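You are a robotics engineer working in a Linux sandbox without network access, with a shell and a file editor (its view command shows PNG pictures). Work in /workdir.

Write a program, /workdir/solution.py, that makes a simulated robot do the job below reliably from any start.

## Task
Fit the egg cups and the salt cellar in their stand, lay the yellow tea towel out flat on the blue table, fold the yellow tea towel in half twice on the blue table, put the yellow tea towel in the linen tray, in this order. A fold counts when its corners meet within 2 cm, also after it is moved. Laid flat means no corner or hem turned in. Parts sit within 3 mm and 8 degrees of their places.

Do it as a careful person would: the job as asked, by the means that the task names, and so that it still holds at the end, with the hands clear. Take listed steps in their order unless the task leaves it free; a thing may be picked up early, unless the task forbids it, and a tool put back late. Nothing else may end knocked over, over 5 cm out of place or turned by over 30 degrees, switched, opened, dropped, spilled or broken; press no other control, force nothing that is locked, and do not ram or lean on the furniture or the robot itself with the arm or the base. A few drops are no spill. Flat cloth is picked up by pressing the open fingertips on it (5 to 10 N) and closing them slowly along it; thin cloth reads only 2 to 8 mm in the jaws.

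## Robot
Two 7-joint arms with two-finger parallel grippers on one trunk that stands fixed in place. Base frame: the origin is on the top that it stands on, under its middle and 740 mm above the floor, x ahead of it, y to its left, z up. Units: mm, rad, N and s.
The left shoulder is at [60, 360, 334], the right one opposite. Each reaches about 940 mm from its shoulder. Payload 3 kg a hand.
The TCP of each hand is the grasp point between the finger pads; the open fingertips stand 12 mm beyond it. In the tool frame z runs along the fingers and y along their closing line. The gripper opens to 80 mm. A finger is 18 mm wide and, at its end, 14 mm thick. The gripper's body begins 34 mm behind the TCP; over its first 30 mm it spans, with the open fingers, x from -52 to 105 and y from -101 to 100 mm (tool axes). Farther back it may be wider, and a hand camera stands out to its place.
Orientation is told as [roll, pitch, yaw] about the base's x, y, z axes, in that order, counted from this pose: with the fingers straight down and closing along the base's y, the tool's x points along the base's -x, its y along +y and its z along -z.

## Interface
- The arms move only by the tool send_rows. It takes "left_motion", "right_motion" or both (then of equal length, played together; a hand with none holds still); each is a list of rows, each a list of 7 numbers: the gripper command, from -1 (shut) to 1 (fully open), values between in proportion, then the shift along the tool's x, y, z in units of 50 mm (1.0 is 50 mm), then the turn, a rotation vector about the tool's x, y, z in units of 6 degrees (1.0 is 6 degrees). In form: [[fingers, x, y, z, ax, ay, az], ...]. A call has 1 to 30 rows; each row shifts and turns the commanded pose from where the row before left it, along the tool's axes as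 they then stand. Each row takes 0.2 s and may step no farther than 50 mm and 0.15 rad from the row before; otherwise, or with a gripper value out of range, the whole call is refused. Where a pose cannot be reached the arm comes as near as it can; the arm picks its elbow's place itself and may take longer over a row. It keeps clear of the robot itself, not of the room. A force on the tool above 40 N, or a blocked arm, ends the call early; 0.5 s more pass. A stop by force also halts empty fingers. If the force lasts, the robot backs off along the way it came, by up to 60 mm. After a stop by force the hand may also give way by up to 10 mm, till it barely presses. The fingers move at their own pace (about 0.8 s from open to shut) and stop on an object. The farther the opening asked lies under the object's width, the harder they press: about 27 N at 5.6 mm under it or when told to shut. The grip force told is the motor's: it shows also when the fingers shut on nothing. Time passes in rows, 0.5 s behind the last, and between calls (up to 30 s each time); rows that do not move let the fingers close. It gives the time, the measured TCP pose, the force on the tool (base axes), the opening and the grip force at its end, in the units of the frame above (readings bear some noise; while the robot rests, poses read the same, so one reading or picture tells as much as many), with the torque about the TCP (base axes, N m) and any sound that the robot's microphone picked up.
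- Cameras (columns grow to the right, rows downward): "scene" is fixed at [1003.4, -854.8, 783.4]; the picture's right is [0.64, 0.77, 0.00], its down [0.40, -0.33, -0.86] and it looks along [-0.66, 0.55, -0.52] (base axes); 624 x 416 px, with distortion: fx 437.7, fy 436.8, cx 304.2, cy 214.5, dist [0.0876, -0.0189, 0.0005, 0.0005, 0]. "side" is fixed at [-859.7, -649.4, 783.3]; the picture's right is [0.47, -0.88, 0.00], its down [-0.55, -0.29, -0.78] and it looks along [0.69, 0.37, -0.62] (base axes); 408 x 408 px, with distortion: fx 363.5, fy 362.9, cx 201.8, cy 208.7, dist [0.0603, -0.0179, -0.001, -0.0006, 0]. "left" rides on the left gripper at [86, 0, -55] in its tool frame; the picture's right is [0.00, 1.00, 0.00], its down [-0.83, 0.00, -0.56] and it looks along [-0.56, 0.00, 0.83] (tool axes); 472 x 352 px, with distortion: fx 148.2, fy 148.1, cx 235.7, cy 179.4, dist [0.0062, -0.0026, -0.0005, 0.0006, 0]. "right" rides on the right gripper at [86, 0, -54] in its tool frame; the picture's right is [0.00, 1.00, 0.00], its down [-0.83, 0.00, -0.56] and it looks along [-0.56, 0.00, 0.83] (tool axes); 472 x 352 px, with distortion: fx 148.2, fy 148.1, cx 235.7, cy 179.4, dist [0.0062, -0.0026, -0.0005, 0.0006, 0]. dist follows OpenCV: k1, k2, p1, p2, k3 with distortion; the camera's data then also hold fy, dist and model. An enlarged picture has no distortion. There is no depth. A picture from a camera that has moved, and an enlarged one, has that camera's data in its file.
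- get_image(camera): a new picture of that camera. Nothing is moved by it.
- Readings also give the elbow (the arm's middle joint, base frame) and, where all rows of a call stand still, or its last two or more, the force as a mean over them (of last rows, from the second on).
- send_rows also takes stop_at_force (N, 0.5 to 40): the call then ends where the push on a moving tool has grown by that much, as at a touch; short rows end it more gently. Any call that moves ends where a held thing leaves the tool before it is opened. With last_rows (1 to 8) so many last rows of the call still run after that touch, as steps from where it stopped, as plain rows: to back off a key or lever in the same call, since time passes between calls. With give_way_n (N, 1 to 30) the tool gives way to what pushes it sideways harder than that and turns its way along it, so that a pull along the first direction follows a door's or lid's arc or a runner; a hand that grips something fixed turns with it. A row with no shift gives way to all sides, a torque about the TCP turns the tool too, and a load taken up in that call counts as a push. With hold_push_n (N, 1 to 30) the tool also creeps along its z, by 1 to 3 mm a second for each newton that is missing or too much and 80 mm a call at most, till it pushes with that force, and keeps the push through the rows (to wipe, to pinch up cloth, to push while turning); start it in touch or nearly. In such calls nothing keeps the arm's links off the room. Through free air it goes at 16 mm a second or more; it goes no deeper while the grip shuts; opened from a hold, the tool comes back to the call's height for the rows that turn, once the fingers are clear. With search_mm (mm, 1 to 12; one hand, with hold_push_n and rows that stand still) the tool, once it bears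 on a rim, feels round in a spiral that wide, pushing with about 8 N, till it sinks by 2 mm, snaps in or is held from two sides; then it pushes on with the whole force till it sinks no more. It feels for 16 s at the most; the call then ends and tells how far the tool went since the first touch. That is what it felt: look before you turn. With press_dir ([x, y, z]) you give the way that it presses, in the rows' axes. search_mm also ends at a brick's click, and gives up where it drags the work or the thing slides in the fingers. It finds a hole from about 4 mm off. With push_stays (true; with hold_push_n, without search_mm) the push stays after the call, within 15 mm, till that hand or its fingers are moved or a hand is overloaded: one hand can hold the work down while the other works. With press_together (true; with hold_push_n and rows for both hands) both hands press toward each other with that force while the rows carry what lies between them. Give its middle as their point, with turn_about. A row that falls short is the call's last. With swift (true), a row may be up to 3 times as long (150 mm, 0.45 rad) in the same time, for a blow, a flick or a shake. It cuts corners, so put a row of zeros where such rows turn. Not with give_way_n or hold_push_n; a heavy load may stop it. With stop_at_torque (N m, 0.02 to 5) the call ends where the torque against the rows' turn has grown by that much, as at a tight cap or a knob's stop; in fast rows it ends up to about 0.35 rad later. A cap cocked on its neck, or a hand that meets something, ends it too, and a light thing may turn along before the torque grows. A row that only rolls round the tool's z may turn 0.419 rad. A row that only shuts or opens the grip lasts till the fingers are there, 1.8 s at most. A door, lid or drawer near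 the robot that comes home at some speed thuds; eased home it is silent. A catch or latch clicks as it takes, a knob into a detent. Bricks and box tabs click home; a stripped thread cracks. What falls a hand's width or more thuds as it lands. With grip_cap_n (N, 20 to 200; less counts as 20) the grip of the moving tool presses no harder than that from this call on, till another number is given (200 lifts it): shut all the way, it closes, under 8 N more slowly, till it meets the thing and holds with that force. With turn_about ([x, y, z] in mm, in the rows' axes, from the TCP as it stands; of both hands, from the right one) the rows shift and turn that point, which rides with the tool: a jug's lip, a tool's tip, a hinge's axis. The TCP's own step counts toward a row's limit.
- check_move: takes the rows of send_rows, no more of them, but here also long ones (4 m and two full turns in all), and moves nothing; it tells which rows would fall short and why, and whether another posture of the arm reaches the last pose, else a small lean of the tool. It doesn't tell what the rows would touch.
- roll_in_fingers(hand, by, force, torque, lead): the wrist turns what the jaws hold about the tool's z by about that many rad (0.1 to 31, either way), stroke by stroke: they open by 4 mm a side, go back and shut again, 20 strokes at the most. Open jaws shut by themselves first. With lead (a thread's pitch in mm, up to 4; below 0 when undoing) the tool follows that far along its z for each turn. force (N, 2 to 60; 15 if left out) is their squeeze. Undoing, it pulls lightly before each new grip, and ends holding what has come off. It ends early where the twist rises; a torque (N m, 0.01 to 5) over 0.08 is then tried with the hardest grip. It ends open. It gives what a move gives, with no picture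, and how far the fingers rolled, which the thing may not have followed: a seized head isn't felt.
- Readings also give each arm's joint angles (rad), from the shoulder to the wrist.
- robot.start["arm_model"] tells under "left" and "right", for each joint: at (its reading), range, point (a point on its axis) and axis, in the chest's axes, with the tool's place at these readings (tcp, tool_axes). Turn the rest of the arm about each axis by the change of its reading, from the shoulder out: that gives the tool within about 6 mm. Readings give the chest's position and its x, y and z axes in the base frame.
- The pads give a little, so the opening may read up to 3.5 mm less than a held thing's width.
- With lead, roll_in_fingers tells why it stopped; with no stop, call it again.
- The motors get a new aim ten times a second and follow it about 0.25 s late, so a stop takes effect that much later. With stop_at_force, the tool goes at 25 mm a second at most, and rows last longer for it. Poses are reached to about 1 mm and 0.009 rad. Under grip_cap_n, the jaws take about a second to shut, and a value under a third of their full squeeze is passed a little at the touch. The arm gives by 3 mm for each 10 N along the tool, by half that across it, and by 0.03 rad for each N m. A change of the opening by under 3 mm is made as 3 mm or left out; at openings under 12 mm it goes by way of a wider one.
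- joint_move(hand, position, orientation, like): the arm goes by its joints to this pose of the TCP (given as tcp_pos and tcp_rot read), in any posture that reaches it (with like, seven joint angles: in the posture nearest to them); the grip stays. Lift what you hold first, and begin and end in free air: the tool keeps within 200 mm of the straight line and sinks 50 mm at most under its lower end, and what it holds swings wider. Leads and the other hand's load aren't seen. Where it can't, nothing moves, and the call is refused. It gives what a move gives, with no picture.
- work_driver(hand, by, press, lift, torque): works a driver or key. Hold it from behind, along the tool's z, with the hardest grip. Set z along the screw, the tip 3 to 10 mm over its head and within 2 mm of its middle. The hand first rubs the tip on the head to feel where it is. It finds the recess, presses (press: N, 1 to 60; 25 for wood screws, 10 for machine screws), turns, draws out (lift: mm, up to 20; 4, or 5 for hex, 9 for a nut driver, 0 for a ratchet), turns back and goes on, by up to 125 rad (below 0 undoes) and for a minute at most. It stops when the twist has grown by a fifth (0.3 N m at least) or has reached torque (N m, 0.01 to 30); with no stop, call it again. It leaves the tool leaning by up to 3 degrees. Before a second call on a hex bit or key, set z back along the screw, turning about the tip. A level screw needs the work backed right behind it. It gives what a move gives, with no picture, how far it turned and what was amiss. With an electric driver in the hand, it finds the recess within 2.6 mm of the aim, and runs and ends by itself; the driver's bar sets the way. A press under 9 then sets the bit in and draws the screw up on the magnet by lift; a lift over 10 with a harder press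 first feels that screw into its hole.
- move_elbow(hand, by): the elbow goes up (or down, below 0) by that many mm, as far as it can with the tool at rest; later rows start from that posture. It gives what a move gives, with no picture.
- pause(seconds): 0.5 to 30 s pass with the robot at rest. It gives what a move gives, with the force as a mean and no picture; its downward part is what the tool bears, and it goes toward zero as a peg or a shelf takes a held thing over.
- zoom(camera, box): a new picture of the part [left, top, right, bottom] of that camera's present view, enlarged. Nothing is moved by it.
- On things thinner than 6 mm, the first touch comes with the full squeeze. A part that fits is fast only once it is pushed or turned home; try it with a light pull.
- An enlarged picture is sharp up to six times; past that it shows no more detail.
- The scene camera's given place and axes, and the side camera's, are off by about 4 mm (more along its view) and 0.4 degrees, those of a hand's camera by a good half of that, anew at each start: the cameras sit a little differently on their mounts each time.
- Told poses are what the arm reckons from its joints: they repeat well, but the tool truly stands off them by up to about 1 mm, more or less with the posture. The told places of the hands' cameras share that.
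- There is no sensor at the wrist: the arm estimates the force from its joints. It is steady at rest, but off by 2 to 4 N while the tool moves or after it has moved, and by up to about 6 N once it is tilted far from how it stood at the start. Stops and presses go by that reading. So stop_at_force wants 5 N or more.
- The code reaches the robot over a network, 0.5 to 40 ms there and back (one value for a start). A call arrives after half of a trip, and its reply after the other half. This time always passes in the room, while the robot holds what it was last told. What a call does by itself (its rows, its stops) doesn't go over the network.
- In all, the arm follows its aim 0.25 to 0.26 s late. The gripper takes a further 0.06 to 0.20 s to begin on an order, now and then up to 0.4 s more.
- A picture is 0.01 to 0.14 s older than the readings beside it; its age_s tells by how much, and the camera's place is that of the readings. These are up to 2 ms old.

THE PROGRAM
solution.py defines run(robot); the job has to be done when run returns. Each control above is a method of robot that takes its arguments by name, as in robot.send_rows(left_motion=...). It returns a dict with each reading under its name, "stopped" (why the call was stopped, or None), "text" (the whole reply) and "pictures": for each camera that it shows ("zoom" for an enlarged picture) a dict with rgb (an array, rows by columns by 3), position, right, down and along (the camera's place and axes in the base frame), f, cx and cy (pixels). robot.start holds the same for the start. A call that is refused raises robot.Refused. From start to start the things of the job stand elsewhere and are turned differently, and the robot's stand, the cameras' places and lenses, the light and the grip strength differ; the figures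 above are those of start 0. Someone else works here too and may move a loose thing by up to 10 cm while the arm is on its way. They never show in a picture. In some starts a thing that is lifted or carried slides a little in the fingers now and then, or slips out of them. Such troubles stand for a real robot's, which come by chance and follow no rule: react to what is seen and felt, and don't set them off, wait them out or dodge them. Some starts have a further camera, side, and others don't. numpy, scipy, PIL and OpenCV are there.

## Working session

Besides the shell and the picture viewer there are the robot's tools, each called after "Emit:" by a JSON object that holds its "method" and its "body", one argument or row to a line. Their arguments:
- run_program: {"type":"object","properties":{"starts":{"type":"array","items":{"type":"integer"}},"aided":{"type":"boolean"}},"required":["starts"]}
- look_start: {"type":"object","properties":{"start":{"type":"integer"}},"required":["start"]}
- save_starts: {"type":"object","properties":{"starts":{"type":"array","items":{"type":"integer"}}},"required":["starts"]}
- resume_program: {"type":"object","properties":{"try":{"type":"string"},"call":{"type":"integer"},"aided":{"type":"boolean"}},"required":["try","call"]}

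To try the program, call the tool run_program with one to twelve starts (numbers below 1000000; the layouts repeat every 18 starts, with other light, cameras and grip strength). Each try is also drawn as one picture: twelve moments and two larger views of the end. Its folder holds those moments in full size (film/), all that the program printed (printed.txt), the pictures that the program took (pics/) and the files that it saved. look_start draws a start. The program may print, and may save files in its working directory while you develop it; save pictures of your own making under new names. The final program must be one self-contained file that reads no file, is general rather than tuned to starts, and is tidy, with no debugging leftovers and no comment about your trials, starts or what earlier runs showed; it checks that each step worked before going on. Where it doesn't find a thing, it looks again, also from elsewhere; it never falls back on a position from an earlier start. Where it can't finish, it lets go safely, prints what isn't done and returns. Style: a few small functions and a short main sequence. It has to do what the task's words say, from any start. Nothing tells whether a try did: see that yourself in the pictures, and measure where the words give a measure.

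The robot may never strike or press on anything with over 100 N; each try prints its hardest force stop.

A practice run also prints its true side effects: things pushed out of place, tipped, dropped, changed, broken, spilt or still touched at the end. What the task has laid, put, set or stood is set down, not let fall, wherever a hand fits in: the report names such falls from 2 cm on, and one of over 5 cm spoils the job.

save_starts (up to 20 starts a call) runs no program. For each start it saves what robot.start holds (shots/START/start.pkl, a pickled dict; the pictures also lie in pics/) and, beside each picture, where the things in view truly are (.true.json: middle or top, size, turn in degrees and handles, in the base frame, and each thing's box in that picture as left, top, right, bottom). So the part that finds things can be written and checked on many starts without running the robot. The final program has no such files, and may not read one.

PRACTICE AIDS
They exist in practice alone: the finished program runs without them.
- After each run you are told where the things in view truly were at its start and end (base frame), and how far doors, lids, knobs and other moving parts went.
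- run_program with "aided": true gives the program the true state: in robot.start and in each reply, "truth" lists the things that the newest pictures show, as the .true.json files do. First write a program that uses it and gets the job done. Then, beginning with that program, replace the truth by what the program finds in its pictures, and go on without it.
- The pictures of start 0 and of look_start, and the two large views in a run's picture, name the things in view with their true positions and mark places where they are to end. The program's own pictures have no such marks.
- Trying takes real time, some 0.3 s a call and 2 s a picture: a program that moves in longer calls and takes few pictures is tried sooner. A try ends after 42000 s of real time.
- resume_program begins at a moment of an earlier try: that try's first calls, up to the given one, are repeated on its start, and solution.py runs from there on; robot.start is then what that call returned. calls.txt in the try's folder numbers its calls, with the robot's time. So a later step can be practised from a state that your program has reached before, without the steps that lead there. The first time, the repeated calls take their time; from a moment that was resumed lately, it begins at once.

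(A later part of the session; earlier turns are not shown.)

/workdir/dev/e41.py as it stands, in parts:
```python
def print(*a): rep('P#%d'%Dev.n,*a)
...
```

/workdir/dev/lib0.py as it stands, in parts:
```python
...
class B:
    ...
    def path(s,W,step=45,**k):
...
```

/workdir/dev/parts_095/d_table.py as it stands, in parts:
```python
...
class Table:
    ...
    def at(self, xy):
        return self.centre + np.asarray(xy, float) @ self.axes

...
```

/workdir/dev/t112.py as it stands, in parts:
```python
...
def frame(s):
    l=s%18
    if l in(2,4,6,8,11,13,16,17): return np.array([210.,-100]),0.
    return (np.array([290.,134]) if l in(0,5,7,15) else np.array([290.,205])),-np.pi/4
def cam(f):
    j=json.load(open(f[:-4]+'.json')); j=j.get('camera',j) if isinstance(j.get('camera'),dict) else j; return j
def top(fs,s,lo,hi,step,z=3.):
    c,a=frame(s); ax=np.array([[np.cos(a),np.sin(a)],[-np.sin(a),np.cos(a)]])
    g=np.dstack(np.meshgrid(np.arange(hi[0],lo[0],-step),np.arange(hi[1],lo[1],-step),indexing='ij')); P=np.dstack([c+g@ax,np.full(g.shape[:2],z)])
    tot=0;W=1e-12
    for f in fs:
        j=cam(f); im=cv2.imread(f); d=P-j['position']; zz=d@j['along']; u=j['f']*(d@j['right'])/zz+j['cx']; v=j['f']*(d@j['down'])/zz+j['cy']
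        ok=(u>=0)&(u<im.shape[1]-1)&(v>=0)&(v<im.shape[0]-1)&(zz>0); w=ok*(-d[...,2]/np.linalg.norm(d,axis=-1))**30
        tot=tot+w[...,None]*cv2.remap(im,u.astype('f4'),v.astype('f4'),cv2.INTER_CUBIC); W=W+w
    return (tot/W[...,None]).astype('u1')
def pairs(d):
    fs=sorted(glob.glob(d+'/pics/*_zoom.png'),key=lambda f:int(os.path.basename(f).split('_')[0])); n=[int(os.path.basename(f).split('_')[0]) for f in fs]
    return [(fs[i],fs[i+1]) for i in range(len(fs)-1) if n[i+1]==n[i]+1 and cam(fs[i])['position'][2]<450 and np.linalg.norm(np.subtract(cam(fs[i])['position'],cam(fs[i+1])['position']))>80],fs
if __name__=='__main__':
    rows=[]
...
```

View /workdir/dev/v.png

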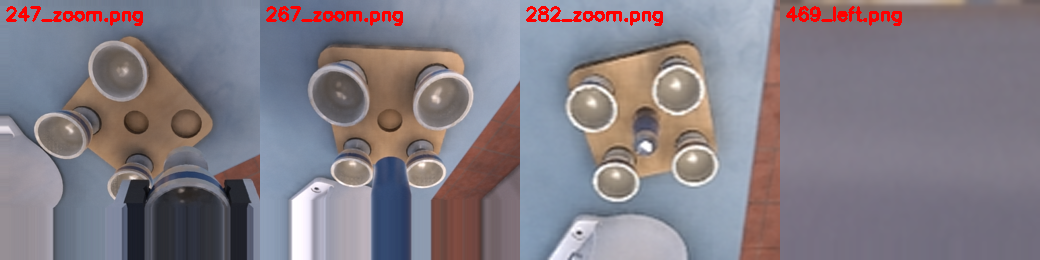

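Emit:
{"method": "run_program", "body": {
  "starts": [284,285,286,287,288,289,291,293,295,297,298,300],
  "aided": false
}}

```text
start 284: the program ran to its end; ended at 1754 s after 1019 calls; force stops 0; side effects: none; picture: runs/097_start284/film.png
truly, at the start (base frame, mm): egg cup stand middle [163.0, -253.0, 8.0], turned -125.0 degrees; banded egg cup middle [288.0, -32.0, 26.0], turned -55.0 degrees; banded egg cup middle [89.0, -93.0, 26.0], turned -158.0 degrees; banded egg cup middle [394.0, -46.0, 26.0], turned 6.0 degrees; banded egg cup middle [182.0, -29.0, 26.0], turned 96.0 degrees; blue salt cellar middle [267.0, -172.0, 35.0], turned -117.0 degrees; yellow tea towel middle [-315.0, -339.0, 22.0], its own corners [[-151.0, -333.0, 1.0], [-260.0, -350.0, 1.0], [-354.0, -285.0, 61.0], [-396.0, -459.0, 1.0]], 27% lying open; linen tray inside top [599.0, 414.0, 5.0], turned -135.0 degrees
truly, at the end (base frame, mm): egg cup stand middle [183.0, -236.0, 8.0], turned -115.0 degrees; banded egg cup middle [201.0, -290.0, 34.0], turned -91.0 degrees; banded egg cup middle [236.0, -218.0, 34.0], turned 171.0 degrees; banded egg cup middle [165.0, -183.0, 34.0], turned 5.0 degrees; banded egg cup middle [372.0, -51.0, 26.0], turned -34.0 degrees; blue salt cellar middle [395.0, 87.0, 35.0], turned -55.0 degrees; yellow tea towel middle [-315.0, -339.0, 22.0], its own corners [[-151.0, -333.0, 1.0], [-260.0, -350.0, 1.0], [-354.0, -285.0, 61.0], [-396.0, -459.0, 1.0]], 27% lying open; linen tray inside top [599.0, 414.0, 5.0], turned -135.0 degrees
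Looking again, because the arm cannot bring an egg cup to its place
Looking again, because the arm cannot bring an egg cup to its place
Looking again, because the arm cannot bring an egg cup to its place
Looking again, because the arm cannot bring an egg cup to its place
Looking again, because the part is not in the fingers
Looking again, because a hand cannot get to its place
Looking again, because the arm cannot bring an egg cup to its place
Looking again, because the part is not in the fingers
Looking again, because something is in the way over the hole
Looking again, because the arm cannot bring an egg cup to its place
Looking again, because the arm cannot bring an egg cup to its place
Looking again, because the arm cannot bring an egg cup to its place
Looking again, because the arm cannot bring an egg cup to its place
Looking again, because the arm cannot bring an egg cup to its place
The job is not done: not all the parts sit in their stand

start 285: the program ran to its end; ended at 937 s after 540 calls; force stops 1, the hardest at 58 N; side effects: none; picture: runs/097_start285/film.png
truly, at the start (base frame, mm): egg cup stand middle [229.0, -333.0, 8.0], turned -137.0 degrees; banded egg cup middle [286.0, -151.0, 26.0], turned -118.0 degrees; banded egg cup middle [176.0, -215.0, 26.0], turned -69.0 degrees; banded egg cup middle [39.0, -206.0, 26.0], turned -26.0 degrees; banded egg cup middle [118.0, -86.0, 26.0], turned 120.0 degrees; blue salt cellar middle [236.0, -97.0, 35.0], turned -122.0 degrees; yellow tea towel middle [-356.0, -396.0, 19.0], its own corners [[-192.0, -381.0, 1.0], [-316.0, -413.0, 1.0], [-401.0, -326.0, 28.0], [-402.0, -518.0, 1.0]], 25% lying open; blue table top [290.0, 134.0, 0.0], turned -135.0 degrees; linen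 tray inside top [634.0, 391.0, 5.0], turned -118.0 degrees
truly, at the end (base frame, mm): egg cup stand middle [269.0, -321.0, 8.0], turned -136.0 degrees; banded egg cup middle [269.0, -378.0, 34.0], turned -13.0 degrees; banded egg cup middle [213.0, -321.0, 34.0], turned -76.0 degrees; banded egg cup middle [270.0, -265.0, 34.0], turned -131.0 degrees; banded egg cup middle [326.0, -322.0, 34.0], turned 75.0 degrees; blue salt cellar middle [269.0, -322.0, 43.0], turned -91.0 degrees; yellow tea towel middle [635.0, 403.0, 8.0], its own corners [[484.0, 384.0, 6.0], [498.0, 397.0, 22.0], [493.0, 374.0, 9.0], [485.0, 378.0, 8.0]], 27% lying open; blue table top [290.0, 134.0, 0.0], turned -135.0 degrees; linen tray inside top [630.0, 404.0, 5.0], turned -118.0 degrees; linen tray middle [630.0, 404.0, 15.0], turned 62.0 degrees
Looking again, because the part is not in the fingers
Looking again, because the part is not in the fingers

start 286: the program ran to its end; ended at 605 s after 376 calls; force stops 0; side effects: none; picture: runs/097_start286/film.png
truly, at the start (base frame, mm): egg cup stand middle [461.0, -503.0, 8.0], turned 31.0 degrees; banded egg cup middle [311.0, -471.0, 26.0], turned 83.0 degrees; banded egg cup middle [411.0, -274.0, 26.0], turned 111.0 degrees; banded egg cup middle [423.0, -354.0, 26.0], turned 3.0 degrees; banded egg cup middle [283.0, -612.0, 26.0], turned -121.0 degrees; blue salt cellar middle [233.0, -483.0, 35.0], turned 138.0 degrees; yellow tea towel middle [137.0, -923.0, 20.0], its own corners [[226.0, -788.0, 1.0], [184.0, -901.0, 1.0], [105.0, -944.0, 56.0], [217.0, -1034.0, 1.0]], 24% lying open; blue table top [210.0, -100.0, 0.0], turned -90.0 degrees; linen tray inside top [308.0, 264.0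, 5.0], turned -93.0 degrees; plastic plant pot middle [-85.0, -910.0, 60.0], turned -90.0 degrees; succulent middle [-85.0, -570.0, 53.0], turned 160.0 degrees
truly, at the end (base frame, mm): egg cup stand middle [461.0, -503.0, 8.0], turned 31.0 degrees; banded egg cup middle [406.0, -490.0, 34.0], turned 22.0 degrees; banded egg cup middle [517.0, -517.0, 34.0], turned 96.0 degrees; banded egg cup middle [474.0, -448.0, 34.0], turned 33.0 degrees; banded egg cup middle [448.0, -558.0, 34.0], turned 73.0 degrees; blue salt cellar middle [462.0, -503.0, 43.0], turned 138.0 degrees; yellow tea towel middle [289.0, 265.0, 8.0], its own corners [[167.0, 190.0, 16.0], [160.0, 191.0, 6.0], [161.0, 183.0, 6.0], [165.0, 183.0, 11.0]], 26% lying open; blue table top [210.0, -100.0, 0.0], turned -90.0 degrees; linen tray inside top [299.0, 267.0, 5.0], turned -93.0 degrees; linen tray middle [299.0, 267.0, 15.0], turned 87.0 degrees

start 287: the program ran to its end; ended at 587 s after 366 calls; force stops 1, the hardest at 58 N; side effects: none; picture: runs/097_start287/film.png
truly, at the start (base frame, mm): egg cup stand middle [476.0, -464.0, 8.0], turned -90.0 degrees; banded egg cup middle [506.0, -339.0, 26.0], turned -14.0 degrees; banded egg cup middle [367.0, -621.0, 26.0], turned 52.0 degrees; banded egg cup middle [314.0, -390.0, 26.0], turned -150.0 degrees; banded egg cup middle [307.0, -513.0, 26.0], turned 140.0 degrees; blue salt cellar middle [437.0, -288.0, 35.0], turned 122.0 degrees; yellow tea towel middle [177.0, -988.0, 21.0], its own corners [[272.0, -851.0, 1.0], [219.0, -975.0, 1.0], [109.0, -975.0, 14.0], [237.0, -988.0, 6.0]], 19% lying open; blue table top [210.0, -100.0, 0.0], turned -90.0 degrees; linen tray inside top [372.0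, 280.0, 5.0], turned -65.0 degrees
truly, at the end (base frame, mm): egg cup stand middle [476.0, -464.0, 8.0], turned -90.0 degrees; banded egg cup middle [435.0, -424.0, 34.0], turned 1.0 degrees; banded egg cup middle [515.0, -504.0, 34.0], turned 82.0 degrees; banded egg cup middle [436.0, -504.0, 34.0], turned 60.0 degrees; banded egg cup middle [515.0, -425.0, 34.0], turned 20.0 degrees; blue salt cellar middle [476.0, -464.0, 43.0], turned 32.0 degrees; yellow tea towel middle [360.0, 280.0, 8.0], its own corners [[293.0, 154.0, 14.0], [281.0, 153.0, 6.0], [283.0, 149.0, 8.0], [292.0, 151.0, 13.0]], 26% lying open; blue table top [210.0, -100.0, 0.0], turned -90.0 degrees; linen tray inside top [359.0, 283.0, 5.0], turned -65.0 degrees; linen tray middle [359.0, 283.0, 15.0], turned 115.0 degrees

start 288: the program ran to its end; ended at 684 s after 400 calls; force stops 0; side effects: none; picture: runs/097_start288/film.png
truly, at the start (base frame, mm): egg cup stand middle [225.0, -326.0, 8.0], turned -30.0 degrees; banded egg cup middle [159.0, -10.0, 26.0], turned -59.0 degrees; banded egg cup middle [192.0, -157.0, 26.0], turned -21.0 degrees; banded egg cup middle [43.0, -106.0, 26.0], turned 57.0 degrees; banded egg cup middle [66.0, -198.0, 26.0], turned 20.0 degrees; blue salt cellar middle [386.0, -87.0, 35.0], turned 143.0 degrees; yellow tea towel middle [-385.0, -485.0, 20.0], its own corners [[-231.0, -452.0, 1.0], [-343.0, -502.0, 1.0], [-403.0, -473.0, 42.0], [-399.0, -640.0, 1.0]], 25% lying open; blue table top [290.0, 134.0, 0.0], turned -135.0 degrees; linen tray inside top [587.0, 361.0, 5.0], turned -141.0 degrees
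truly, at the end (base frame, mm): egg cup stand middle [265.0, -325.0, 8.0], turned -30.0 degrees; banded egg cup middle [319.0, -311.0, 34.0], turned 1.0 degrees; banded egg cup middle [210.0, -341.0, 34.0], turned 54.0 degrees; banded egg cup middle [279.0, -380.0, 34.0], turned 117.0 degrees; banded egg cup middle [251.0, -271.0, 34.0], turned -9.0 degrees; blue salt cellar middle [265.0, -325.0, 43.0], turned 98.0 degrees; yellow tea towel middle [579.0, 362.0, 8.0], its own corners [[433.0, 405.0, 6.0], [446.0, 400.0, 23.0], [439.0, 394.0, 13.0], [433.0, 401.0, 9.0]], 26% lying open; blue table top [290.0, 134.0, 0.0], turned -135.0 degrees; linen tray inside top [583.0, 368.0, 5.0], turned -141.0 degrees; linen tray middle [583.0, 368.0, 15.0], turned 39.0 degrees

start 289: the program ran to its end; ended at 2346 s after 1109 calls; force stops 7, the hardest at 62 N; side effects: none; picture: runs/097_start289/film.png
truly, at the start (base frame, mm): egg cup stand middle [152.0, -247.0, 8.0], turned 134.0 degrees; banded egg cup middle [134.0, -64.0, 26.0], turned 173.0 degrees; banded egg cup middle [257.0, -70.0, 26.0], turned 146.0 degrees; banded egg cup middle [-112.0, -57.0, 26.0], turned 88.0 degrees; banded egg cup middle [199.0, -130.0, 26.0], turned -33.0 degrees; blue salt cellar middle [321.0, -13.0, 35.0], turned 46.0 degrees; yellow tea towel middle [-373.0, -388.0, 23.0], its own corners [[-220.0, -369.0, 1.0], [-332.0, -409.0, 1.0], [-423.0, -331.0, 35.0], [-418.0, -529.0, 1.0]], 22% lying open; blue table top [290.0, 205.0, 0.0], turned -135.0 degrees; linen tray inside top [610.0, 409.0, 5.0], turned -145.0 degrees
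truly, at the end (base frame, mm): egg cup stand middle [189.0, -236.0, 8.0], turned 134.0 degrees; banded egg cup middle [189.0, -293.0, 34.0], turned -141.0 degrees; banded egg cup middle [132.0, -235.0, 34.0], turned -24.0 degrees; banded egg cup middle [190.0, -179.0, 34.0], turned 59.0 degrees; banded egg cup middle [244.0, -237.0, 34.0], turned -93.0 degrees; blue salt cellar middle [189.0, -237.0, 43.0], turned -104.0 degrees; yellow tea towel middle [614.0, 407.0, 8.0], its own corners [[473.0, 458.0, 6.0], [485.0, 461.0, 24.0], [473.0, 459.0, 12.0], [471.0, 454.0, 7.0]], 26% lying open; blue table top [290.0, 205.0, 0.0], turned -135.0 degrees; linen tray inside top [610.0, 413.0, 5.0], turned -145.0 degrees; linen tray middle [610.0, 413.0, 15.0], turned 35.0 degrees
Looking again, because the part is not in the fingers
Looking again, because the part is not in the fingers
Looking again, because stopped in row 3 (right hand): the force on the tool passed its limit at 62 N (the readings are from after the stop); the commanded pose is now the measured one
Looking again, because stopped in row 2 (right hand): the force on the tool passed its limit at 51 N (the readings are from after the stop); the commanded pose is now the measured one
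Looking again, because stopped in row 4 (right hand): the force on the tool passed its limit at 52 N (the readings are from after the stop); the commanded pose is now the measured one
Looking again, because stopped in row 3 (right hand): the force on the tool passed its limit at 62 N (the readings are from after the stop); the commanded pose is now the measured one
Looking again, because the part is not in the fingers
Looking again, because the part is not in the fingers
Looking again, because the part is not in the fingers

start 291: the program ran to its end; ended at 728 s after 432 calls; force stops 2, the hardest at 40 N; side effects: none; picture: runs/097_start291/film.png
truly, at the start (base frame, mm): egg cup stand middle [196.0, -264.0, 8.0], turned -122.0 degrees; banded egg cup middle [80.0, -86.0, 26.0], turned -86.0 degrees; banded egg cup middle [395.0, -122.0, 26.0], turned -156.0 degrees; banded egg cup middle [12.0, -182.0, 26.0], turned -101.0 degrees; banded egg cup middle [59.0, 126.0, 26.0], turned -52.0 degrees; blue salt cellar middle [435.0, -20.0, 35.0], turned 14.0 degrees; yellow tea towel middle [-367.0, -291.0, 21.0], its own corners [[-206.0, -278.0, 1.0], [-303.0, -321.0, 1.0], [-397.0, -253.0, 31.0], [-420.0, -398.0, 1.0]], 22% lying open; blue table top [290.0, 205.0, 0.0], turned -135.0 degrees; linen tray inside top [590.0, 429.0, 5.0], turned -141.0 degrees
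truly, at the end (base frame, mm): egg cup stand middle [225.0, -236.0, 8.0], turned -122.0 degrees; banded egg cup middle [237.0, -291.0, 34.0], turned -41.0 degrees; banded egg cup middle [170.0, -248.0, 34.0], turned -51.0 degrees; banded egg cup middle [212.0, -180.0, 34.0], turned -147.0 degrees; banded egg cup middle [281.0, -224.0, 34.0], turned 24.0 degrees; blue salt cellar middle [225.0, -235.0, 43.0], turned -46.0 degrees; yellow tea towel middle [591.0, 442.0, 8.0], its own corners [[448.0, 492.0, 6.0], [456.0, 480.0, 11.0], [449.0, 475.0, 9.0], [447.0, 486.0, 8.0]], 26% lying open; blue table top [290.0, 205.0, 0.0], turned -135.0 degrees; linen tray inside top [591.0, 445.0, 5.0], turned -140.0 degrees; linen tray middle [591.0, 445.0, 15.0], turned 40.0 degrees

start 293: the program ran to its end; ended at 2212 s after 1238 calls; force stops 1, the hardest at 53 N; side effects: none; picture: runs/097_start293/film.png
truly, at the start (base frame, mm): egg cup stand middle [236.0, -296.0, 8.0], turned -54.0 degrees; banded egg cup middle [-79.0, -190.0, 26.0], turned 78.0 degrees; banded egg cup middle [120.0, -208.0, 26.0], turned -65.0 degrees; banded egg cup middle [291.0, -156.0, 26.0], turned 69.0 degrees; banded egg cup middle [9.0, -153.0, 26.0], turned 153.0 degrees; blue salt cellar middle [151.0, 100.0, 35.0], turned -172.0 degrees; yellow tea towel middle [-337.0, -369.0, 19.0], its own corners [[-174.0, -391.0, 1.0], [-298.0, -404.0, 1.0], [-361.0, -320.0, 13.0], [-448.0, -516.0, 1.0]], 27% lying open; blue table top [290.0, 134.0, 0.0], turned -135.0 degrees; linen tray inside top [637.0, 301.0, 5.0], turned -150.0 degrees
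truly, at the end (base frame, mm): egg cup stand middle [248.0, -285.0, 8.0], turned -54.0 degrees; banded egg cup middle [303.0, -294.0, 34.0], turned 20.0 degrees; banded egg cup middle [239.0, -341.0, 34.0], turned -140.0 degrees; banded egg cup middle [192.0, -276.0, 34.0], turned 159.0 degrees; banded egg cup middle [258.0, -229.0, 34.0], turned 152.0 degrees; blue salt cellar middle [248.0, -286.0, 43.0], turned 158.0 degrees; yellow tea towel middle [649.0, 308.0, 8.0], its own corners [[517.0, 387.0, 6.0], [532.0, 383.0, 20.0], [520.0, 376.0, 12.0], [518.0, 385.0, 8.0]], 26% lying open; blue table top [290.0, 134.0, 0.0], turned -135.0 degrees; linen tray inside top [636.0, 312.0, 5.0], turned -150.0 degrees; linen tray middle [636.0, 312.0, 15.0], turned 30.0 degrees
Beginning again with the towel, because the folds have not held
Beginning again with the towel, because the folds have not held
Beginning again with the towel, because the towel hangs twisted

start 295: the program ran to its end; ended at 1580 s after 889 calls; force stops 3, the hardest at 60 N; side effects: none; picture: runs/097_start295/film.png
truly, at the start (base frame, mm): egg cup stand middle [238.0, -251.0, 8.0], turned -89.0 degrees; banded egg cup middle [-16.0, -155.0, 26.0], turned 48.0 degrees; banded egg cup middle [132.0, -134.0, 26.0], turned 50.0 degrees; banded egg cup middle [337.0, -92.0, 26.0], turned -60.0 degrees; banded egg cup middle [78.0, -209.0, 26.0], turned -65.0 degrees; blue salt cellar middle [414.0, -118.0, 35.0], turned 86.0 degrees; yellow tea towel middle [-417.0, -422.0, 23.0], its own corners [[-261.0, -449.0, 1.0], [-377.0, -443.0, 1.0], [-454.0, -329.0, 24.0], [-500.0, -543.0, 1.0]], 25% lying open; blue table top [290.0, 134.0, 0.0], turned -135.0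 degrees; linen tray inside top [625.0, 361.0, 5.0], turned -117.0 degrees
truly, at the end (base frame, mm): egg cup stand middle [245.0, -246.0, 8.0], turned -89.0 degrees; banded egg cup middle [284.0, -205.0, 34.0], turned 2.0 degrees; banded egg cup middle [206.0, -287.0, 34.0], turned 112.0 degrees; banded egg cup middle [203.0, -208.0, 34.0], turned -28.0 degrees; banded egg cup middle [285.0, -285.0, 34.0], turned -140.0 degrees; blue salt cellar middle [244.0, -246.0, 43.0], turned 26.0 degrees; yellow tea towel middle [625.0, 362.0, 9.0], its own corners [[484.0, 353.0, 25.0], [474.0, 356.0, 6.0], [472.0, 356.0, 7.0], [479.0, 350.0, 11.0]], 26% lying open; blue table top [290.0, 134.0, 0.0], turned -135.0 degrees; linen tray inside top [626.0, 367.0, 5.0], turned -117.0 degrees; linen tray middle [626.0, 367.0, 15.0], turned 63.0 degrees
Beginning again with the towel, because the towel hangs twisted
Beginning again with the towel, because the folds have not held
Beginning again with the towel, because the towel hangs twisted

start 297: the program ran to its end; ended at 1247 s after 533 calls; force stops 0; side effects: none; picture: runs/097_start297/film.png
truly, at the start (base frame, mm): egg cup stand middle [226.0, -262.0, 8.0], turned 65.0 degrees; banded egg cup middle [-103.0, -71.0, 26.0], turned -86.0 degrees; banded egg cup middle [-5.0, -174.0, 26.0], turned -15.0 degrees; banded egg cup middle [138.0, -152.0, 26.0], turned 92.0 degrees; banded egg cup middle [101.0, 13.0, 26.0], turned 77.0 degrees; blue salt cellar middle [296.0, -56.0, 35.0], turned -157.0 degrees; yellow tea towel middle [-413.0, -345.0, 20.0], its own corners [[-268.0, -322.0, 1.0], [-377.0, -367.0, 2.0], [-463.0, -297.0, 53.0], [-428.0, -497.0, 1.0]], 23% lying open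; blue table top [290.0, 205.0, 0.0], turned -135.0 degrees; linen tray inside top [723.0, 412.0, 5.0], turned -130.0 degrees
truly, at the end (base frame, mm): egg cup stand middle [228.0, -257.0, 8.0], turned 65.0 degrees; banded egg cup middle [-90.0, 1.0, 26.0], turned -79.0 degrees; banded egg cup middle [247.0, -310.0, 34.0], turned -58.0 degrees; banded egg cup middle [175.0, -276.0, 34.0], turned 167.0 degrees; banded egg cup middle [208.0, -202.0, 34.0], turned 40.0 degrees; blue salt cellar middle [228.0, -258.0, 43.0], turned -48.0 degrees; yellow tea towel middle [-413.0, -345.0, 20.0], its own corners [[-268.0, -322.0, 1.0], [-377.0, -367.0, 2.0], [-463.0, -297.0, 53.0], [-428.0, -497.0, 1.0]], 23% lying open; blue table top [290.0, 205.0, 0.0], turned -135.0 degrees; linen tray inside top [723.0, 412.0, 5.0], turned -130.0 degrees
Looking again, because the part is not in the fingers
Looking again, because the part is not in the fingers
Looking again, because the part is not in the fingers
Looking again, because the part is not in the fingers
Looking again, because the part is not in the fingers
Looking again, because the part is not in the fingers
Looking again, because the part is not in the fingers
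Looking again, because the part is not in the fingers
Looking again, because the part is not in the fingers
Looking again, because the part is not in the fingers
Looking again, because the part is not in the fingers
Looking again, because the part is not in the fingers
Looking again, because the part is not in the fingers
The job is not done: not all the parts sit in their stand

start 298: the program ran to its end; ended at 805 s after 498 calls; force stops 0; side effects: drying towel on the floor; picture: runs/097_start298/film.png
truly, at the start (base frame, mm): egg cup stand middle [160.0, -250.0, 8.0], turned 47.0 degrees; banded egg cup middle [-108.0, -133.0, 26.0], turned 114.0 degrees; banded egg cup middle [86.0, -160.0, 26.0], turned 95.0 degrees; banded egg cup middle [428.0, -80.0, 26.0], turned 52.0 degrees; banded egg cup middle [191.0, -75.0, 26.0], turned -9.0 degrees; blue salt cellar middle [294.0, -83.0, 35.0], turned 135.0 degrees; yellow tea towel middle [-357.0, -312.0, 21.0], its own corners [[-200.0, -310.0, 1.0], [-322.0, -307.0, 1.0], [-404.0, -232.0, 22.0], [-388.0, -346.0, 19.0]], 23% lying open; blue table top [290.0, 205.0, 0.0], turned -135.0 degrees; linen tray inside top [653.0, 393.0, 5.0], turned -137.0 degrees
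truly, at the end (base frame, mm): egg cup stand middle [190.0, -225.0, 8.0], turned 47.0 degrees; banded egg cup middle [246.0, -224.0, 34.0], turned 143.0 degrees; banded egg cup middle [191.0, -282.0, 34.0], turned 98.0 degrees; banded egg cup middle [188.0, -168.0, 34.0], turned 7.0 degrees; banded egg cup middle [134.0, -227.0, 34.0], turned 111.0 degrees; blue salt cellar middle [191.0, -225.0, 43.0], turned -165.0 degrees; yellow tea towel middle [651.0, -6.0, -726.0], its own corners [[535.0, 55.0, -739.0], [541.0, -193.0, -726.0], [746.0, -136.0, -738.0], [843.0, 130.0, -739.0]], 36% lying open; blue table top [290.0, 205.0, 0.0], turned -135.0 degrees; linen tray inside top [656.0, 397.0, 5.0], turned -137.0 degrees; linen tray middle [656.0, 397.0, 15.0], turned 43.0 degrees
Looking again, because an egg cup is no longer where it was
Looking again, because the arm cannot bring the salt cellar to its place
Beginning again with the towel, because the towel is not to be seen
Beginning again with the towel, because the towel is not to be seen
Beginning again with the towel, because the towel is not to be seen
Beginning again with the towel, because the towel is not to be seen
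Beginning again with the towel, because the towel is not to be seen
Beginning again with the towel, because the towel is not to be seen
Beginning again with the towel, because the towel is not to be seen
Beginning again with the towel, because the towel is not to be seen
Beginning again with the towel, because the towel is not to be seen
Beginning again with the towel, because the towel is not to be seen
The job is not done: the towel is not folded and in the tray

start 300: the program ran to its end; ended at 703 s after 408 calls; force stops 0; side effects: none; picture: runs/097_start300/film.png
truly, at the start (base frame, mm): egg cup stand middle [220.0, -279.0, 8.0], turned 60.0 degrees; banded egg cup middle [34.0, -93.0, 26.0], turned 39.0 degrees; banded egg cup middle [209.0, -93.0, 26.0], turned -24.0 degrees; banded egg cup middle [92.0, -166.0, 26.0], turned 179.0 degrees; banded egg cup middle [84.0, 71.0, 26.0], turned 58.0 degrees; blue salt cellar middle [267.0, -131.0, 35.0], turned 145.0 degrees; yellow tea towel middle [-384.0, -439.0, 23.0], its own corners [[-229.0, -394.0, 1.0], [-332.0, -426.0, 1.0], [-415.0, -410.0, 33.0], [-363.0, -575.0, 1.0]], 21% lying open; blue table top [290.0, 205.0, 0.0], turned -135.0 degrees; linen tray inside top [583.0, 343.0, 5.0], turned -126.0 degrees
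truly, at the end (base frame, mm): egg cup stand middle [250.0, -261.0, 8.0], turned 60.0 degrees; banded egg cup middle [236.0, -207.0, 34.0], turned -172.0 degrees; banded egg cup middle [195.0, -275.0, 34.0], turned 66.0 degrees; banded egg cup middle [265.0, -316.0, 34.0], turned 163.0 degrees; banded egg cup middle [305.0, -247.0, 34.0], turned 118.0 degrees; blue salt cellar middle [251.0, -261.0, 43.0], turned -140.0 degrees; yellow tea towel middle [587.0, 345.0, 8.0], its own corners [[442.0, 360.0, 13.0], [441.0, 358.0, 6.0], [438.0, 355.0, 13.0], [439.0, 352.0, 14.0]], 26% lying open; blue table top [290.0, 205.0, 0.0], turned -135.0 degrees; linen tray inside top [582.0, 352.0, 5.0], turned -127.0 degrees; linen tray middle [582.0, 352.0, 15.0], turned 53.0 degrees
```

```bash
cd /workdir/dev; python3 - <<'EOF'
import numpy as np
D={285:[[484,384,6],[498,397,22],[493,374,9],[485,378,8]],286:[[167,190,16],[160,191,6],[161,183,6],[165,183,11]],287:[[293,154,14],[281,153,6],[283,149,8],[292,151,13]],288:[[433,405,6],[446,400,23],[439,394,13],[433,401,9]],289:[[473,458,6],[485,461,24],[473,459,12],[471,454,7]],291:[[448,492,6],[456,480,11],[449,475,9],[447,486,8]],293:[[517,387,6],[532,383,20],[520,376,12],[518,385,8]],295:[[484,353,25],[474,356,6],[472,356,7],[479,350,11]],300:[[442,360,13],[441,358,6],[438,355,13],[439,352,14]]}
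for s,t in D.items():
    t=np.array(t,float); print(s,'G3 %.0f'%np.linalg.norm(t[:,None]-t,axis=2).max(),'G2 %.0f'%np.linalg.norm((t[:,None]-t)[...,:2],axis=2).max())
EOF
python3 t114.py 097 285 286 287 288 289 291 293 295 300 && echo ok
```

```text
285 G3 27 G2 24
286 G3 14 G2 9
287 G3 14 G2 12
288 G3 22 G2 14
289 G3 23 G2 16
291 G3 17 G2 17
293 G3 21 G2 16
295 G3 22 G2 12
300 G3 10 G2 9
285 578 0.86 ok m3.4 [2.8 6.1 2.8 2.7] [185. 257. 182. 258.]
286 410 0.89 ok m1.4 [5.5 3.2 1.4 2.3] [180. 254. 178. 255.]
287 399 0.87 ok m2.9 [4.  1.2 4.3 1.9] [182. 256. 179. 261.]
288 435 0.86 ok m1.6 [1.2 4.4 4.2 2.3] [180. 255. 178. 257.]
289 1160 0.88 ok m2.4 [1.7 4.6 1.6 2.4] [179. 252. 179. 254.]
291 469 0.89 ok m3.2 [2.4 4.5 7.8 5.9] [185. 257. 180. 261.]
293 490 0.88 REDO m4.3 [ 1.8 11.8  2.8  5.7] [186. 252. 179. 258.]
293 886 0.81 REDO m5.9 [ 1.6 15.8 12.3  5.8] [182. 256. 185. 263.]
293 1295 0.82 ok m2.9 [1.2 5.6 3.5 2.9] [180. 252. 181. 257.]
295 560 0.86 REDO m7.6 [ 3.2  9.2 17.1  4.8] [179. 259. 187. 268.]
295 939 0.87 ok m2.7 [0.7 7.6 6.9 3.4] [177. 253. 180. 258.]
300 443 0.89 ok m1.8 [4.  2.9 2.  1.6] [178. 253. 179. 255.]
ok
```

View /workdir/dev/v.png

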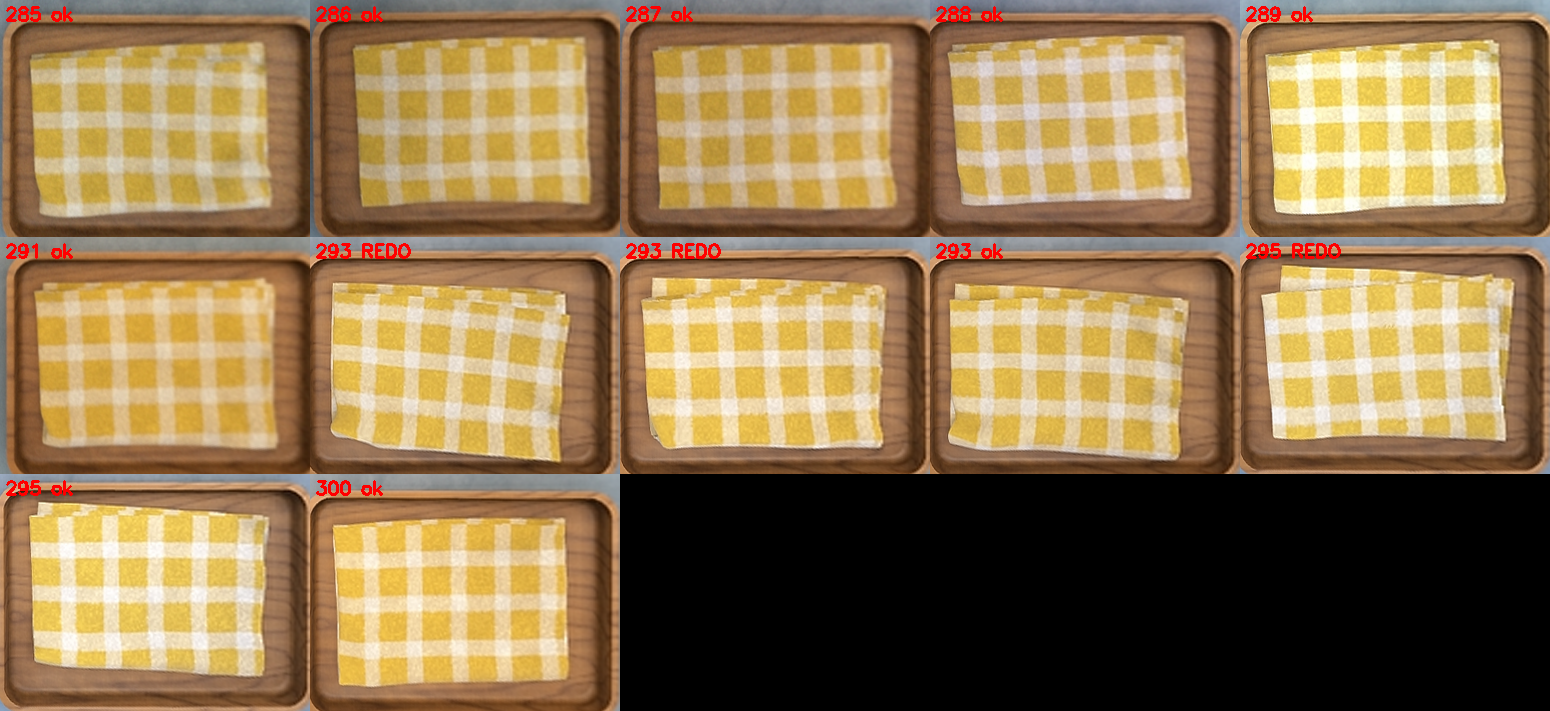

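```bash
cd /workdir/dev; for d in ../runs/09[3-5]_start* ../runs/088_start*; do s=${d##*start}; grep -E '^(F2|DR|LD|grips|ptak)' $d/rep.txt 2>/dev/null | awk -v s=$s 'BEGIN{printf "%s L%d ",s,s%18} {if($1=="grips") printf "g%s/%s ",$2,$3; else if($1=="LD") printf "%s ",$0; else if($1!="ptak") printf "%s %s %s ",$1,$2,$5} END{print ""}'; done | grep LD | cut -c1-210
```

```text
234 L0 g1.8/2.9 F2 G13 z[1,3,6,7] DR G14 z[1,2,6,7] g3.4/6.7 LD G19 x[0,3,-7,2] y[0,3,13,18] z[6,8,12,12] g1.8/2.6 F2 G11 z[1,4,6,11] 
236 L2 g2.1/2.6 F2 G17 z[1,2,4,4] DR G13 z[1,2,4,6] g3.9/5.0 LD G14 x[0,10,11,12] y[0,-1,3,5] z[6,7,9,10] 
237 L3 g2.2/3.3 F2 G12 z[1,4,4,8] DR G11 z[1,4,4,11] g3.7/4.8 LD G11 x[0,7,8,4] y[0,-3,5,6] z[6,9,10,15] 
239 L5 g2.8/2.8 F2 G15 z[1,12,12,14] DR G15 z[1,11,12,13] g3.5/6.5 LD G19 x[0,2,-2,-1] y[0,13,15,6] z[6,17,17,19] 
242 L8 g1.8/3.1 F2 G9 z[1,2,5,8] DR G9 z[1,2,4,7] g4.0/6.8 LD G12 x[0,3,0,-6] y[0,-2,4,4] z[6,8,10,12] 
243 L9 g1.8/2.6 F2 G12 z[1,4,5,11] DR G12 z[1,4,4,10] g5.1/5.6 LD G8 x[0,1,1,0] y[0,1,-1,-3] z[6,11,13,14] 
246 L12 g2.0/3.1 F2 G13 z[1,3,11,11] DR G12 z[1,2,8,9] g3.5/5.9 LD G13 x[0,1,-9,4] y[0,3,-1,-1] z[6,7,12,13] 
247 L13 g7.8/3.0 F2 G7 z[1,3,4,7] DR G5 z[-2,0,1,3] g4.4/5.2 LD G17 x[0,3,10,6] y[0,2,13,14] z[6,7,9,11] g1.9/3.0 F2 G14 z[4,6,11,11] 
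250 L16 g1.9/3.0 F2 G13 z[1,2,4,6] DR G12 z[1,2,4,6] g3.7/4.4 LD G16 x[0,9,13,9] y[0,1,7,12] z[6,7,8,11] 
251 L17 g1.9/2.7 F2 G14 z[1,2,4,13] DR G12 z[1,2,3,11] g3.4/6.7 LD G11 x[0,6,8,2] y[0,0,7,6] z[6,7,8,15] 
234 L0 g2.4/3.0 F2 G15 z[1,5,7,14] DR G15 z[1,4,4,13] g3.4/4.5 LD G15 x[0,10,10,5] y[0,0,6,6] z[6,9,13,19] 
248 L14 g1.8/2.9 F2 G17 z[2,3,5,13] DR G19 z[1,2,3,9] g12.2/6.8 LD G7 x[0,3,2,1] y[0,-1,-2,-4] z[6,8,9,12] 
254 L2 g2.2/3.1 F2 G13 z[1,2,4,8] DR G10 z[1,1,3,8] g2.9/5.5 LD G14 x[0,10,12,10] y[0,-4,4,8] z[6,7,9,12] 
255 L3 g1.5/3.4 F2 G11 z[2,3,4,9] DR G13 z[2,3,5,6] g2.4/6.8 LD G24 x[0,0,2,7] y[0,1,18,23] z[7,8,9,9] 
257 L5 g2.2/3.2 F2 G9 z[1,3,3,8] DR G12 z[0,1,1,7] g3.2/4.8 LD G12 x[0,6,9,-1] y[0,-1,7,5] z[6,8,10,14] 
258 L6 g1.8/3.3 F2 G15 z[1,4,7,7] DR G14 z[-1,2,4,5] g4.5/5.1 LD G14 x[0,1,-7,7] y[0,3,6,7] z[6,10,12,12] 
260 L8 g1.8/3.1 F2 G12 z[1,3,3,7] DR G13 z[1,3,4,6] g3.3/6.4 LD G10 x[0,4,4,0] y[0,1,8,9] z[6,8,9,11] 
261 L9 g2.0/2.7 F2 G21 z[1,2,3,15] DR G18 z[1,2,2,14] g4.4/4.8 LD G26 x[0,18,7,17] y[0,14,-1,14] z[6,7,8,19] 
262 L10 g2.8/3.2 F2 G9 z[3,5,6,10] DR G13 z[3,5,6,8] g3.2/5.6 LD G12 x[0,6,8,-4] y[0,-2,4,2] z[7,10,14,16] 
271 L1 g1.8/3.1 F2 G15 z[1,2,2,9] DR G15 z[-4,-4,-4,7] g3.1/4.3 LD G17 x[0,2,8,-8] y[0,4,4,6] z[6,7,8,11] 
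204 L6 g2.0/2.8 F2 G23 z[7,9,9,14] DR G13 z[7,8,9,15] g10.8/5.2 LD G10 x[0,5,1,3] y[0,4,-1,6] z[11,13,14,19] 
205 L7 g2.5/2.8 F2 G23 z[1,5,7,19] DR G22 z[1,5,7,19] g4.0/6.8 LD G33 x[0,2,3,-4] y[0,5,21,25] z[6,9,10,26] 
212 L14 g1.8/2.9 F2 G22 z[1,9,9,17] DR G22 z[1,8,9,17] g4.0/6.5 LD G30 x[0,1,0,-5] y[0,16,4,25] z[6,12,16,22] 
216 L0 g2.1/3.1 F2 G19 z[4,5,7,14] DR G21 z[3,5,5,12] g3.1/6.1 LD G12 x[0,2,2,-1] y[0,-2,8,8] z[8,10,11,17] 
218 L2 g1.7/2.6 F2 G18 z[1,2,6,13] DR G19 z[1,2,5,12] g4.0/6.6 LD G13 x[0,1,2,-1] y[0,-1,9,10] z[6,8,9,14] 
220 L4 g1.8/3.2 F2 G12 z[1,3,4,9] DR G16 z[1,3,4,8] g3.4/6.4 LD G10 x[0,2,2,-2] y[0,-2,4,4] z[6,8,10,15] 
226 L10 g2.0/2.6 F2 G16 z[1,2,7,8] DR G15 z[1,2,7,9] g3.8/4.6 LD G9 x[0,4,3,-4] y[0,-3,3,-1] z[7,9,10,12] 
227 L11 g3.0/2.6 F2 G17 z[1,3,4,16] DR G18 z[1,3,3,15] g3.3/6.7 LD G19 x[0,6,8,6] y[0,-2,10,10] z[6,8,10,21] 
229 L13 g2.0/3.1 F2 G21 z[3,5,5,8] DR G21 z[0,0,2,5] g3.3/4.2 LD G23 x[0,6,-1,-16] y[0,13,3,7] z[7,9,9,11] 
231 L15 g2.0/2.7 F2 G20 z[1,2,10,12] DR G21 z[1,2,12,12] g11.7/5.5 LD G9 x[0,2,-1,-6] y[0,-2,1,-1] z[6,8,10,11] 
235 L1 g2.1/2.9 F2 G13 z[2,6,7,8] DR G13 z[2,5,7,7] g3.1/6.5 LD G14 x[0,3,4,1] y[0,0,11,12] z[6,9,11,13] 
```

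```bash
cd /workdir/dev; cat > t116.py <<'EOF'
from t112 import *
def num(f): return int(os.path.basename(f).split('_')[0])
def crop(f,P,R,n=300):
    j=cam(f); im=cv2.imread(f); q=P-j['position']; z=q@j['along']; u=j['f']*(q@j['right'])/z+j['cx']; v=j['f']*(q@j['down'])/z+j['cy']; r=j['f']*R/z
    t=cv2.resize(cv2.getRectSubPix(im,(int(2*r),int(2*r)),(u,v)),(n,n),interpolation=cv2.INTER_CUBIC); cv2.putText(t,f.split('start')[1][:3]+' '+os.path.basename(f)[:-4],(5,20),0,.6,(0,0,255),2); return t
if __name__=='__main__':
  rows=[]
  for s,end in ((285,(498,397)),(288,(446,400)),(289,(485,461)),(295,(484,353))):
    P,fs=pairs('../runs/097_start%d'%s); c,a=frame(s); ax=np.array([[np.cos(a),np.sin(a)],[-np.sin(a),np.cos(a)]]); at=lambda x,y: np.r_[c+np.array([x,y])@ax,8]
    rows.append(np.hstack([crop(P[-2][0],at(300,130),125),crop(P[-2][1],at(300,130),125),crop(P[-1][0],at(310,130),125),crop(P[-1][1],at(310,130),125),crop(fs[-1],np.r_[end,10]+np.r_[np.array([-55,0])@ax*0,0],110)]))
  cv2.imwrite('v.png',np.vstack(rows))
EOF
python3 t116.py && echo ok
```

```text
ok
```

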